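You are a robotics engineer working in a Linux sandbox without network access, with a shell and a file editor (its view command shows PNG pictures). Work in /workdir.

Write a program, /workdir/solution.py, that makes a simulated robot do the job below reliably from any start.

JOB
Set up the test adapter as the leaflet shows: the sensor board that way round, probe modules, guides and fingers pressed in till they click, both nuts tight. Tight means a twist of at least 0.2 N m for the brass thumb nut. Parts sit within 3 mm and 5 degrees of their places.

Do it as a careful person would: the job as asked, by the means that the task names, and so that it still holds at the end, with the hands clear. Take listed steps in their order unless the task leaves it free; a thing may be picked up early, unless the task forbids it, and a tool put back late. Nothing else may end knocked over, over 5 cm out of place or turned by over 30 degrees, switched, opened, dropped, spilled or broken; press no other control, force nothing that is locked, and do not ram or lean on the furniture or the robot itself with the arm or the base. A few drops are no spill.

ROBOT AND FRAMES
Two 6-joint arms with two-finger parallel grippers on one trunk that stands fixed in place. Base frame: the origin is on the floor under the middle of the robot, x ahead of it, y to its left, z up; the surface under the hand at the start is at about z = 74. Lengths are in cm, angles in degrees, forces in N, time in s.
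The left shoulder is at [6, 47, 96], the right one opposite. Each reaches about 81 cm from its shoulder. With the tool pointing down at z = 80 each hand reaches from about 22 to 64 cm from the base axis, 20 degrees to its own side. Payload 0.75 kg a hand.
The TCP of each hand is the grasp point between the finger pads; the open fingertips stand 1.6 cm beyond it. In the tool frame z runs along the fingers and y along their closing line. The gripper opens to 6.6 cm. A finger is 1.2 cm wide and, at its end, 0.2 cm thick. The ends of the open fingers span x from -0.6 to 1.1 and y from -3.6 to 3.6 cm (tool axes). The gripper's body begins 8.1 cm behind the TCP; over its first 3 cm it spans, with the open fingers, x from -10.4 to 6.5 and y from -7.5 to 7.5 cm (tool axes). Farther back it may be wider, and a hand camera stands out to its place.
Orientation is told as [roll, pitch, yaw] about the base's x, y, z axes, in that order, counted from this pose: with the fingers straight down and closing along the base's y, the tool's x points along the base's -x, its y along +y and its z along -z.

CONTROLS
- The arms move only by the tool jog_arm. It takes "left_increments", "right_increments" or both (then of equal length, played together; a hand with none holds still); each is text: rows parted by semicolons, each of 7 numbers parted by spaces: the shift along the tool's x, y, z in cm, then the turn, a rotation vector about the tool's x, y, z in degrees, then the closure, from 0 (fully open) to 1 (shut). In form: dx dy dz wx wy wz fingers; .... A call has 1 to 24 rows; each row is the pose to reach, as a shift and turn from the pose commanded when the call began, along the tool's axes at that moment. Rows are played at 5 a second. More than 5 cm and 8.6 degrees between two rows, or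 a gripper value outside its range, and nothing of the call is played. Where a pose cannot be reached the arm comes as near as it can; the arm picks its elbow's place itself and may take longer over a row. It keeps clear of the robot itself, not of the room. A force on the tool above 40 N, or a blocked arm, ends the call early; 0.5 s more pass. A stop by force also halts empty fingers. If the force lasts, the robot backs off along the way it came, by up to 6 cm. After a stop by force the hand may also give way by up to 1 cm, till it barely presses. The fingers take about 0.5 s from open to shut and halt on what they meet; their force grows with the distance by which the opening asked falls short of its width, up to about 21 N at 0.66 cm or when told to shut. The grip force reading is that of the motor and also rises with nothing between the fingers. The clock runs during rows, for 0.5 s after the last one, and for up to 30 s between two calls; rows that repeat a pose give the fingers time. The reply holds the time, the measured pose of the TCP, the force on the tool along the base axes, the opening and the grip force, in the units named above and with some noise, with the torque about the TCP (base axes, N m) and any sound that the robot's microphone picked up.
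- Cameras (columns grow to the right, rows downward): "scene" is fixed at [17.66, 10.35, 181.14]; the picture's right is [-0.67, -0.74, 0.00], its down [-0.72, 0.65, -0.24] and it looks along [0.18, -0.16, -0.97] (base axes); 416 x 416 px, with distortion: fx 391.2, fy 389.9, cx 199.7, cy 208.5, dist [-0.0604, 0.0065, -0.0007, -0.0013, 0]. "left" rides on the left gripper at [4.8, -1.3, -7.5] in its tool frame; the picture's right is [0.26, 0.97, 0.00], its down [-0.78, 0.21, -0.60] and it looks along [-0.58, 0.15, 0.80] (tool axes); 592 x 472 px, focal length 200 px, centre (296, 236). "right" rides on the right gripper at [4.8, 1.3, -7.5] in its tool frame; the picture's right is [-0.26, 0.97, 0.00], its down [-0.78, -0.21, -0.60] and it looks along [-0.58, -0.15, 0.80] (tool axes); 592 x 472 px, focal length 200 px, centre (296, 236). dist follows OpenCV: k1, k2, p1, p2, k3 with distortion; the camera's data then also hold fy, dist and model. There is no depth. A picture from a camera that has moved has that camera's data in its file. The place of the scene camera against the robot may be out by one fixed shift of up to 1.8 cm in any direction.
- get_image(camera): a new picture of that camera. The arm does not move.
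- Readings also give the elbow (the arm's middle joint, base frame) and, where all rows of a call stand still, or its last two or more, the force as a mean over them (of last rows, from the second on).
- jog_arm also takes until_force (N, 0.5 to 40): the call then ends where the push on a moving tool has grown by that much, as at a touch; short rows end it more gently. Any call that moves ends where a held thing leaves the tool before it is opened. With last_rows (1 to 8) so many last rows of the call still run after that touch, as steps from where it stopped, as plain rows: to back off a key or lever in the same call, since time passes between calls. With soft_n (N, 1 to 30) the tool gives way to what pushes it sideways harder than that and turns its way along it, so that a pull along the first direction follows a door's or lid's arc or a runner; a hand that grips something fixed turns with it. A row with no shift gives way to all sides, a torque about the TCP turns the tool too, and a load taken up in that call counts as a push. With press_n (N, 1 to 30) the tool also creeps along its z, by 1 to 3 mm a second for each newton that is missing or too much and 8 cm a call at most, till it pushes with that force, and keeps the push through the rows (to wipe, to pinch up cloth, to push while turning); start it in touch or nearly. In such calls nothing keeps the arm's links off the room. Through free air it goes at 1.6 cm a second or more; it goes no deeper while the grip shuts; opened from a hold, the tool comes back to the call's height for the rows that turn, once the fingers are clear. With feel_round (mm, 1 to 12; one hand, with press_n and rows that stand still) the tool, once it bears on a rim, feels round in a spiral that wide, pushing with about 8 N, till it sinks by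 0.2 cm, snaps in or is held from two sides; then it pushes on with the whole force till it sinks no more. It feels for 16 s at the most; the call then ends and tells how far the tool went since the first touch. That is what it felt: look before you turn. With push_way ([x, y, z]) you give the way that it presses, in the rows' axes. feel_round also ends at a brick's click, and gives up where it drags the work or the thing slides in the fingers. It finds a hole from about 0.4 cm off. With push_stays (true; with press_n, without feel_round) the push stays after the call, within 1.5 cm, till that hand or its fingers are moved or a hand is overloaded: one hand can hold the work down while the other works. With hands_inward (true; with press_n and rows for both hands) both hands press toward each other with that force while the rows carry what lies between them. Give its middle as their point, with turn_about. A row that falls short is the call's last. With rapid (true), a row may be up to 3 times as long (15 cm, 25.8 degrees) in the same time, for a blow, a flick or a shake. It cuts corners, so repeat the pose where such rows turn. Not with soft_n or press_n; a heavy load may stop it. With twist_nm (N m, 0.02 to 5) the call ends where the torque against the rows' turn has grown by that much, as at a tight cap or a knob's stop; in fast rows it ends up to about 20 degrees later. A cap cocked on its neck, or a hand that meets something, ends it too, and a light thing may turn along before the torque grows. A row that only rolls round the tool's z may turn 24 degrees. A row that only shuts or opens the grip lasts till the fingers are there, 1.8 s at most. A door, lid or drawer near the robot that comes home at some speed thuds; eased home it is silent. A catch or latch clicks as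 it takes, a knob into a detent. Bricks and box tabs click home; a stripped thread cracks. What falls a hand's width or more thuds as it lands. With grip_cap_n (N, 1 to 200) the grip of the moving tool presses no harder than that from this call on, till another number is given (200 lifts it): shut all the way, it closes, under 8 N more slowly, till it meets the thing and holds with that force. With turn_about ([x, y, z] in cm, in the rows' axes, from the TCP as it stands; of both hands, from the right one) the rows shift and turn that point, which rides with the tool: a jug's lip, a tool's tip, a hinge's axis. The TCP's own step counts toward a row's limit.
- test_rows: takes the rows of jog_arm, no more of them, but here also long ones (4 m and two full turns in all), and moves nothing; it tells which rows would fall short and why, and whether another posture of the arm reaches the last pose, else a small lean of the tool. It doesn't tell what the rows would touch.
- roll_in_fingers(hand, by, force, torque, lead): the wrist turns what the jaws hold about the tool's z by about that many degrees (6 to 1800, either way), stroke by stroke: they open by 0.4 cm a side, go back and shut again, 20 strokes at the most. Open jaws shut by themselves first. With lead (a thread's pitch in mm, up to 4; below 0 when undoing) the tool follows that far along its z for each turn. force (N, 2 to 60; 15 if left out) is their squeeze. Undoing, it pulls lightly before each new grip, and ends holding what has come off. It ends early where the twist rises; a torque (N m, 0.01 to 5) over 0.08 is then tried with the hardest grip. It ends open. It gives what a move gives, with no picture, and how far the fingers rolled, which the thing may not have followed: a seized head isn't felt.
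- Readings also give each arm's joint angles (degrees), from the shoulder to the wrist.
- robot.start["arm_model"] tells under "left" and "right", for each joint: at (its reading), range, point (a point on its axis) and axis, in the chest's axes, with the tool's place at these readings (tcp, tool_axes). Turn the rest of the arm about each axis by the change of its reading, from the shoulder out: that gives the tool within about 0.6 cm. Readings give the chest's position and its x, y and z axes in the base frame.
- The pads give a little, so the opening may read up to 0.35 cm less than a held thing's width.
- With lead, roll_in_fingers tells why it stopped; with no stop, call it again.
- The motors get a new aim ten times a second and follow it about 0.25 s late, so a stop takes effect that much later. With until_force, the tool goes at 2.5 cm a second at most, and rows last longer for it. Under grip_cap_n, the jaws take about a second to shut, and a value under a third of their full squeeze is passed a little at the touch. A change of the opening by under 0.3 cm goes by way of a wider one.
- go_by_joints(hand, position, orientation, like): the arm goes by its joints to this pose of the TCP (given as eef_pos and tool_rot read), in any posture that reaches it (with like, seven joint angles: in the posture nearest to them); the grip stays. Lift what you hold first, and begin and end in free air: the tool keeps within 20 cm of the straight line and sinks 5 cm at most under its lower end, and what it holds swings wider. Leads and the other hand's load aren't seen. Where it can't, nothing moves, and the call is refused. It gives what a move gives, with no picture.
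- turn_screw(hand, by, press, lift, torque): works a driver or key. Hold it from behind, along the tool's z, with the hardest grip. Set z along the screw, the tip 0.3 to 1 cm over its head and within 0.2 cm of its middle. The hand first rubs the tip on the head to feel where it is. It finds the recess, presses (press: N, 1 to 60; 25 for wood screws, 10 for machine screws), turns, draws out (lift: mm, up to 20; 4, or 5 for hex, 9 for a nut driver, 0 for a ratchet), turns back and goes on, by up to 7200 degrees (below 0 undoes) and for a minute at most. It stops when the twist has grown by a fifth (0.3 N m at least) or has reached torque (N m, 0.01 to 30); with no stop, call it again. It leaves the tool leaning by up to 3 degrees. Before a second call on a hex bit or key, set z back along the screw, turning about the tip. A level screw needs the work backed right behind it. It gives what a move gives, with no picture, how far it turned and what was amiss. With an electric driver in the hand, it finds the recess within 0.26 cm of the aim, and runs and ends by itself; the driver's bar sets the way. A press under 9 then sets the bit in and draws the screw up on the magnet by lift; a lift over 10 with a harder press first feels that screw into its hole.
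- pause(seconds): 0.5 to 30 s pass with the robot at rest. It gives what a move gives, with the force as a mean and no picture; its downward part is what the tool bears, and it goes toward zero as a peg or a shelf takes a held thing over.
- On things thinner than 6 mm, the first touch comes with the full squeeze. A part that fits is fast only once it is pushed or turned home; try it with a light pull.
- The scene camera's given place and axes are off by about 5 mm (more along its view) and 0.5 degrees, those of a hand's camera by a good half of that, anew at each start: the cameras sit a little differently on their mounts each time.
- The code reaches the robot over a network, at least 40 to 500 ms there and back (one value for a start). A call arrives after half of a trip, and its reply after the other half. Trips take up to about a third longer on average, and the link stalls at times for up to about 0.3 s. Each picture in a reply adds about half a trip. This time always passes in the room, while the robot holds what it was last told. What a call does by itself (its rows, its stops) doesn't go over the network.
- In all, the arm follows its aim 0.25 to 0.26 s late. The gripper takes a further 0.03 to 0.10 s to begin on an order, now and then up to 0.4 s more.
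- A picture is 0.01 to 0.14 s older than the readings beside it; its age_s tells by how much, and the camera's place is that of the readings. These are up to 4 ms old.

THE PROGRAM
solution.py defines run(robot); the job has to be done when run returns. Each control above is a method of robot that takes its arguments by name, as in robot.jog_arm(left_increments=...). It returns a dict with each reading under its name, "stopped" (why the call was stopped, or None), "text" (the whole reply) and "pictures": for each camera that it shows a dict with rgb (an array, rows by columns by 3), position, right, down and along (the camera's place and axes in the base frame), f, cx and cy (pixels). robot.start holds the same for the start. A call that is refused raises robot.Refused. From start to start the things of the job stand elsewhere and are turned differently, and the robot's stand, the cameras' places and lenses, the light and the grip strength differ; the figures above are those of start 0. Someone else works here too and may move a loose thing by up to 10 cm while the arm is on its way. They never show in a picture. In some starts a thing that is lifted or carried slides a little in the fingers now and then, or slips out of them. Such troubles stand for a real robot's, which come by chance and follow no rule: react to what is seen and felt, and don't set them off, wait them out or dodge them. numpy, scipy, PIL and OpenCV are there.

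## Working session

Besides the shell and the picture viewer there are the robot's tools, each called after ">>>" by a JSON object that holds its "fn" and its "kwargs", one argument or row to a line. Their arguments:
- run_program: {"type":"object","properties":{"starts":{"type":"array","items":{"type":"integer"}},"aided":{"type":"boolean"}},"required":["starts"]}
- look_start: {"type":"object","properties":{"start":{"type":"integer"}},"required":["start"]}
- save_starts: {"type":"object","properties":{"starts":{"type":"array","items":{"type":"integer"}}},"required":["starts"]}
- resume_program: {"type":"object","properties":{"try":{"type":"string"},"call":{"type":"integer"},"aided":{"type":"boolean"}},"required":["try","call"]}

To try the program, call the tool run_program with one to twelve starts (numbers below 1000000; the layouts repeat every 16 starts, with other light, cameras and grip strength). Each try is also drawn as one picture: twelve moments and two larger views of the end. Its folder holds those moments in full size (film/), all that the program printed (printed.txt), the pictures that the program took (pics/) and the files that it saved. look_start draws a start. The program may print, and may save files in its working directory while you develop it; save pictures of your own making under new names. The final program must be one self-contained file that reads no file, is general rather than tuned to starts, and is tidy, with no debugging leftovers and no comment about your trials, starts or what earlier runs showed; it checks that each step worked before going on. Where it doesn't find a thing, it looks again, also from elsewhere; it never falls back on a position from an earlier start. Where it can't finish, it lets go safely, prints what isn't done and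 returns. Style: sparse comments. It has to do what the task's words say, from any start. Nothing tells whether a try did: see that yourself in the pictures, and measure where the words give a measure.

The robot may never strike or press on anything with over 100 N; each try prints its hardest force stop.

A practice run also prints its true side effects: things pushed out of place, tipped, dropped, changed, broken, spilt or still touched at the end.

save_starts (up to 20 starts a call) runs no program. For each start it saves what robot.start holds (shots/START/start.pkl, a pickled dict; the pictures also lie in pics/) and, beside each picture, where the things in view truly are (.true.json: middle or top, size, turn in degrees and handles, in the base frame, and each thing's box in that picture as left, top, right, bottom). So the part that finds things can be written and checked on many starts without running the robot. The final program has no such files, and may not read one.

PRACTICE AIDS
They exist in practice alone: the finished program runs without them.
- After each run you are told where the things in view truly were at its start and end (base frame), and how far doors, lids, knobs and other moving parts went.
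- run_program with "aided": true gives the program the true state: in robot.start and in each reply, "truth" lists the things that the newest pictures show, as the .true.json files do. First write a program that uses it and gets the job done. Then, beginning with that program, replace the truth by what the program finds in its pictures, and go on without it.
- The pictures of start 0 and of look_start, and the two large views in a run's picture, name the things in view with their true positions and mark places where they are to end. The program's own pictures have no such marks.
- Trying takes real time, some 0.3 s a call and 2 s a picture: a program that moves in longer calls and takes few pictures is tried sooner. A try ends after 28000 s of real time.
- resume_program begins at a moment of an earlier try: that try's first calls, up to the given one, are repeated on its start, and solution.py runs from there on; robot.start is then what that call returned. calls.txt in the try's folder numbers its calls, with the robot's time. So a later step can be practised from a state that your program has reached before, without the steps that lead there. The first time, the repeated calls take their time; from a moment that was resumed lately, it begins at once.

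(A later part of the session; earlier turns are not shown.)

>>> {"fn": "run_program", "kwargs": {
  "starts": [1238,1224,1225,1226,1228,1230],
  "aided": false
}}

```text
start 1238: the program ran to its end; ended at 1764 s after 928 calls; force stops 0; side effects: none; picture: runs/074_start1238/film.png
truly, at the start (base frame, cm): white board carrier middle [54.4, 28.7, 75.8], turned -88.0 degrees; green sensor board middle [63.2, 29.1, 76.0], turned -88.0 degrees; brown bridge bar middle [71.1, 29.4, 75.7], turned -88.0 degrees; short black sleeve middle [43.3, 1.5, 74.9], turned -115.0 degrees; tall silver sleeve middle [48.4, 6.7, 75.5], turned -58.0 degrees; short black sleeve middle [50.4, -2.1, 74.9], turned -51.0 degrees; tall silver sleeve middle [39.5, -4.7, 75.5], turned -86.0 degrees; red probe module middle [44.0, -22.3, 76.1], turned -73.0 degrees; blue probe module middle [46.7, -31.5, 76.1], turned -73.0 degrees; yellow probe module middle [49.5, -20.6, 76.1], turned -73.0 degrees; yellow probe module middle [50.9, -25.2, 76.1], turned -73.0 degrees; red probe module middle [45.3, -26.9, 76.1], turned -73.0 degrees; blue probe module middle [48.1, -36.1, 76.1], turned -73.0 degrees; black board guide middle [52.3, -29.8, 75.7], turned -73.0 degrees; brass thumb nut middle [73.4, -33.7, 74.7], turned -104.0 degrees; black board guide middle [53.6, -34.4, 75.7], turned -73.0 degrees
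truly, at the end (base frame, cm): white board carrier middle [58.5, -4.2, 78.6], turned -90.0 degrees; green sensor board middle [58.5, -4.3, 79.6], turned -90.0 degrees; brown bridge bar middle [58.5, -4.2, 82.3], turned 90.0 degrees; tall silver sleeve middle [58.5, 5.3, 80.3], turned -73.0 degrees; black board guide middle [58.5, 2.6, 79.3], turned -90.0 degrees; brass thumb nut middle [58.5, 5.3, 83.5], turned -129.0 degrees; brass thumb nut middle [58.5, -13.7, 83.5], turned -79.0 degrees; white pressure finger middle [58.5, 0.0, 81.6], turned -102.0 degrees; white pressure finger middle [58.5, -8.4, 81.6], turned -91.0 degrees; orange pressure finger middle [58.5, -4.2, 82.3], turned -100.0 degrees; deep black tote middle [21.0, -86.9, 95.9], turned -90.0 degrees
guide: the guide is not where it was
nut: the nut has turned too far in the fingers

start 1224: the program ran to its end; ended at 2032 s after 965 calls; force stops 0; side effects: none; picture: runs/074_start1224/film.png
truly, at the start (base frame, cm): white board carrier middle [45.9, 32.0, 75.8], turned -125.0 degrees; green sensor board middle [53.1, 26.9, 76.0], turned -125.0 degrees; brown bridge bar middle [59.6, 22.4, 75.7], turned -125.0 degrees; short black sleeve middle [44.8, -13.2, 74.9], turned -98.0 degrees; tall silver sleeve middle [42.3, -3.4, 75.5], turned -66.0 degrees; short black sleeve middle [51.9, -18.1, 74.9], turned -71.0 degrees; tall silver sleeve middle [46.8, -18.6, 75.5], turned -64.0 degrees; red probe module middle [43.2, -25.3, 76.1], turned -115.0 degrees; blue probe module middle [39.1, -34.0, 76.1], turned -115.0 degrees; yellow probe module middle [48.4, -27.7, 76.1], turned -115.0 degrees; yellow probe module middle [46.4, -32.1, 76.1], turned -115.0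 degrees; red probe module middle [41.2, -29.6, 76.1], turned -115.0 degrees; blue probe module middle [37.1, -38.3, 76.1], turned -115.0 degrees; black board guide middle [44.4, -36.4, 75.7], turned -115.0 degrees; brass thumb nut middle [69.8, -42.1, 74.7], turned -65.0 degrees; black board guide middle [42.3, -40.8, 75.7], turned -115.0 degrees
truly, at the end (base frame, cm): white board carrier middle [58.6, -4.3, 78.6], turned -90.0 degrees; green sensor board middle [58.6, -4.3, 79.6], turned -90.0 degrees; brown bridge bar middle [58.5, -4.2, 82.3], turned 90.0 degrees; tall silver sleeve middle [58.5, 5.3, 80.3], turned -69.0 degrees; black board guide middle [58.6, 2.6, 79.3], turned -91.0 degrees; brass thumb nut middle [58.5, 5.3, 83.5], turned -108.0 degrees; brass thumb nut middle [58.5, -13.7, 83.5], turned -107.0 degrees; white pressure finger middle [58.6, 0.0, 81.6], turned -86.0 degrees; white pressure finger middle [58.5, -8.4, 81.6], turned -76.0 degrees; orange pressure finger middle [58.5, -4.2, 82.3], turned -72.0 degrees; deep black tote middle [21.0, -86.9, 95.9], turned -90.0 degrees; parts holder middle [42.8, -33.1, 74.6], turned -115.0 degrees
blue probe module: stopped in row 18 (right hand): the held thing left the tool
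tall sleeve: the tall sleeve is not where it was
bar: the bar needs another grip

start 1225: the program ran to its end; ended at 2022 s after 1160 calls; force stops 0; side effects: none; picture: runs/074_start1225/film.png
truly, at the start (base frame, cm): white board carrier middle [49.2, 18.5, 75.8], turned -74.0 degrees; green sensor board middle [57.7, 20.8, 76.0], turned -74.0 degrees; brown bridge bar middle [65.3, 22.9, 75.7], turned -74.0 degrees; short black sleeve middle [45.5, -11.3, 74.9], turned -73.0 degrees; tall silver sleeve middle [51.2, 2.8, 75.5], turned -90.0 degrees; short black sleeve middle [46.0, 3.4, 74.9], turned -55.0 degrees; tall silver sleeve middle [56.6, -21.1, 75.5], turned -76.0 degrees; red probe module middle [42.8, -20.1, 76.1], turned -124.0 degrees; blue probe module middle [37.4, -28.0, 76.1], turned -124.0 degrees; yellow probe module middle [47.6, -23.4, 76.1], turned -124.0 degrees; yellow probe module middle [44.9, -27.3, 76.1], turned -124.0 degrees; red probe module middle [40.1, -24.1, 76.1], turned -124.0 degrees; blue probe module middle [34.7, -32.0, 76.1], turned -124.0 degrees; black board guide middle [42.2, -31.3, 75.7], turned -124.0 degrees; brass thumb nut middle [56.7, -30.8, 74.7], turned -78.0 degrees; black board guide middle [39.5, -35.3, 75.7], turned -124.0 degrees
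truly, at the end (base frame, cm): white board carrier middle [58.5, -4.3, 78.6], turned -90.0 degrees; green sensor board middle [58.4, -4.3, 79.6], turned -90.0 degrees; brown bridge bar middle [58.5, -4.2, 82.3], turned -90.0 degrees; tall silver sleeve middle [58.5, 5.3, 80.3], turned -91.0 degrees; black board guide middle [58.5, 2.6, 79.3], turned -90.0 degrees; brass thumb nut middle [58.5, 5.3, 83.5], turned -93.0 degrees; black board guide middle [58.5, -11.1, 79.3], turned 90.0 degrees; brass thumb nut middle [58.5, -13.7, 83.5], turned -63.0 degrees; white pressure finger middle [58.5, 0.0, 81.6], turned -97.0 degrees; white pressure finger middle [58.5, -8.4, 81.6], turned -73.0 degrees; orange pressure finger middle [58.5, -4.2, 82.3], turned -71.0 degrees; deep black tote middle [21.0, -86.9, 95.9], turned -90.0 degrees; parts holder middle [41.4, -27.9, 74.6], turned -123.0 degrees
short sleeve: the short sleeve jams
bar: the bar needs another grip

start 1226: the program ran to its end; ended at 2624 s after 1221 calls; force stops 0; side effects: none; picture: runs/074_start1226/film.png
truly, at the start (base frame, cm): white board carrier middle [39.8, 25.3, 75.8], turned -84.0 degrees; green sensor board middle [48.6, 26.2, 76.0], turned -84.0 degrees; brown bridge bar middle [56.4, 27.0, 75.7], turned -84.0 degrees; short black sleeve middle [53.6, 11.4, 74.9], turned -74.0 degrees; tall silver sleeve middle [46.6, 8.5, 75.5], turned -115.0 degrees; short black sleeve middle [54.2, -18.9, 74.9], turned -79.0 degrees; tall silver sleeve middle [51.4, -1.8, 75.5], turned -90.0 degrees; red probe module middle [37.3, -28.1, 76.1], turned -59.0 degrees; blue probe module middle [42.1, -36.4, 76.1], turned -59.0 degrees; yellow probe module middle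 [42.3, -25.2, 76.1], turned -59.0 degrees; yellow probe module middle [44.7, -29.3, 76.1], turned -59.0 degrees; red probe module middle [39.7, -32.3, 76.1], turned -59.0 degrees; blue probe module middle [44.6, -40.5, 76.1], turned -59.0 degrees; black board guide middle [47.1, -33.4, 75.7], turned -59.0 degrees; brass thumb nut middle [75.1, -31.2, 74.7], turned -112.0 degrees; black board guide middle [49.6, -37.6, 75.7], turned -59.0 degrees
truly, at the end (base frame, cm): white board carrier middle [58.5, -4.2, 78.6], turned 90.0 degrees; green sensor board middle [58.5, -4.2, 79.6], turned -90.0 degrees; brown bridge bar middle [58.5, -4.3, 82.3], turned 90.0 degrees; tall silver sleeve middle [58.5, 5.3, 80.3], turned -112.0 degrees; black board guide middle [58.5, 2.7, 79.3], turned -91.0 degrees; brass thumb nut middle [58.5, 5.3, 83.5], turned -120.0 degrees; black board guide middle [58.5, -11.0, 79.3], turned 90.0 degrees; brass thumb nut middle [58.5, -13.7, 83.5], turned 113.0 degrees; white pressure finger middle [58.5, -0.1, 81.6], turned -74.0 degrees; white pressure finger middle [58.5, -8.5, 81.6], turned -54.0 degrees; orange pressure finger middle [58.5, -4.3, 82.3], turned -39.0 degrees; deep black tote middle [21.0, -86.9, 95.9], turned -90.0 degrees; parts holder middle [43.4, -33.0, 74.6], turned -59.0 degrees
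nut: stopped in row 11 (right hand): the held thing left the tool
nut: the nut is not where it was
nut: the nut does not get tight
nut: stopped in row 18 (right hand): the held thing left the tool
nut: stopped in row 6 (right hand): the held thing left the tool

start 1228: the program ran to its end; ended at 1851 s after 910 calls; force stops 0; side effects: none; picture: runs/074_start1228/film.png
truly, at the start (base frame, cm): white board carrier middle [38.4, 23.4, 75.8], turned -65.0 degrees; green sensor board middle [46.4, 27.2, 76.0], turned -65.0 degrees; brown bridge bar middle [53.6, 30.5, 75.7], turned -65.0 degrees; short black sleeve middle [50.5, -7.0, 74.9], turned -94.0 degrees; tall silver sleeve middle [41.5, 5.5, 75.5], turned -73.0 degrees; short black sleeve middle [50.5, 0.3, 74.9], turned -66.0 degrees; tall silver sleeve middle [39.4, -1.7, 75.5], turned -80.0 degrees; red probe module middle [35.7, -24.6, 76.1], turned -68.0 degrees; blue probe module middle [39.3, -33.5, 76.1], turned -68.0 degrees; yellow probe module middle [41.1, -22.5, 76.1], turned -68.0 degrees; yellow probe module middle [42.9, -26.9, 76.1], turned -68.0 degrees; red probe module middle [37.5, -29.1, 76.1], turned -68.0 degrees; blue probe module middle [41.1, -38.0, 76.1], turned -68.0 degrees; black board guide middle [44.7, -31.4, 75.7], turned -68.0 degrees; brass thumb nut middle [75.7, -38.4, 74.7], turned -122.0 degrees; black board guide middle [46.4, -35.8, 75.7], turned -68.0 degrees
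truly, at the end (base frame, cm): white board carrier middle [58.5, -4.2, 78.6], turned 90.0 degrees; green sensor board middle [58.5, -4.2, 79.6], turned -90.0 degrees; brown bridge bar middle [58.5, -4.2, 82.3], turned -90.0 degrees; tall silver sleeve middle [58.5, 5.3, 80.3], turned -60.0 degrees; black board guide middle [58.5, 2.7, 79.3], turned -90.0 degrees; brass thumb nut middle [58.5, 5.3, 83.5], turned -143.0 degrees; brass thumb nut middle [58.5, -13.7, 83.5], turned -104.0 degrees; white pressure finger middle [58.5, 0.0, 81.6], turned -145.0 degrees; white pressure finger middle [58.5, -8.4, 81.6], turned -94.0 degrees; orange pressure finger middle [58.5, -4.2, 82.3], turned -101.0 degrees; deep black tote middle [21.0, -86.9, 95.9], turned -90.0 degrees; parts holder middle [41.2, -30.2, 74.6], turned -67.0 degrees; plate rest middle [46.2, 26.6, 74.6], turned -63.0 degrees
nut: stopped in row 12 (right hand): the held thing left the tool

start 1230: the program ran to its end; ended at 1847 s after 901 calls; force stops 0; side effects: none; picture: runs/074_start1230/film.png
truly, at the start (base frame, cm): white board carrier middle [42.8, 18.9, 75.8], turned -66.0 degrees; green sensor board middle [50.9, 22.4, 76.0], turned -66.0 degrees; brown bridge bar middle [58.1, 25.6, 75.7], turned -66.0 degrees; short black sleeve middle [44.1, -1.3, 74.9], turned -95.0 degrees; tall silver sleeve middle [42.6, -5.0, 75.5], turned -103.0 degrees; short black sleeve middle [49.2, -13.0, 74.9], turned -84.0 degrees; tall silver sleeve middle [47.2, -18.5, 75.5], turned -58.0 degrees; red probe module middle [36.0, -28.7, 76.1], turned -58.0 degrees; blue probe module middle [41.1, -36.8, 76.1], turned -58.0 degrees; yellow probe module middle [40.9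, -25.6, 76.1], turned -58.0 degrees; yellow probe module middle [43.4, -29.6, 76.1], turned -58.0 degrees; red probe module middle [38.5, -32.7, 76.1], turned -58.0 degrees; blue probe module middle [43.6, -40.9, 76.1], turned -58.0 degrees; black board guide middle [46.0, -33.7, 75.7], turned -58.0 degrees; brass thumb nut middle [63.3, -38.0, 74.7], turned -109.0 degrees; black board guide middle [48.5, -37.8, 75.7], turned -58.0 degrees
truly, at the end (base frame, cm): white board carrier middle [58.6, -4.2, 78.6], turned -90.0 degrees; green sensor board middle [58.5, -4.3, 79.6], turned -90.0 degrees; brown bridge bar middle [58.5, -4.2, 82.3], turned -90.0 degrees; tall silver sleeve middle [58.5, 5.3, 80.3], turned -91.0 degrees; black board guide middle [58.6, 2.6, 79.3], turned -90.0 degrees; brass thumb nut middle [58.5, -13.7, 83.5], turned -116.0 degrees; black board guide middle [58.5, -11.1, 79.3], turned -90.0 degrees; brass thumb nut middle [58.5, 5.3, 83.5], turned -175.0 degrees; white pressure finger middle [58.5, 0.0, 81.6], turned -104.0 degrees; white pressure finger middle [58.5, -8.4, 81.6], turned -77.0 degrees; orange pressure finger middle [58.5, -4.2, 82.4], turned -53.0 degrees; deep black tote middle [21.0, -86.9, 95.9], turned -90.0 degrees; parts holder middle [42.3, -33.4, 74.6], turned -57.0 degrees
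```

```bash
cd /workdir; ls -t | head; 
```

```text
runs
solution_074.py
solution.py
exp.py
e35.py
solution_072.py
src_072
e34.py
e33.py
t83.py
```

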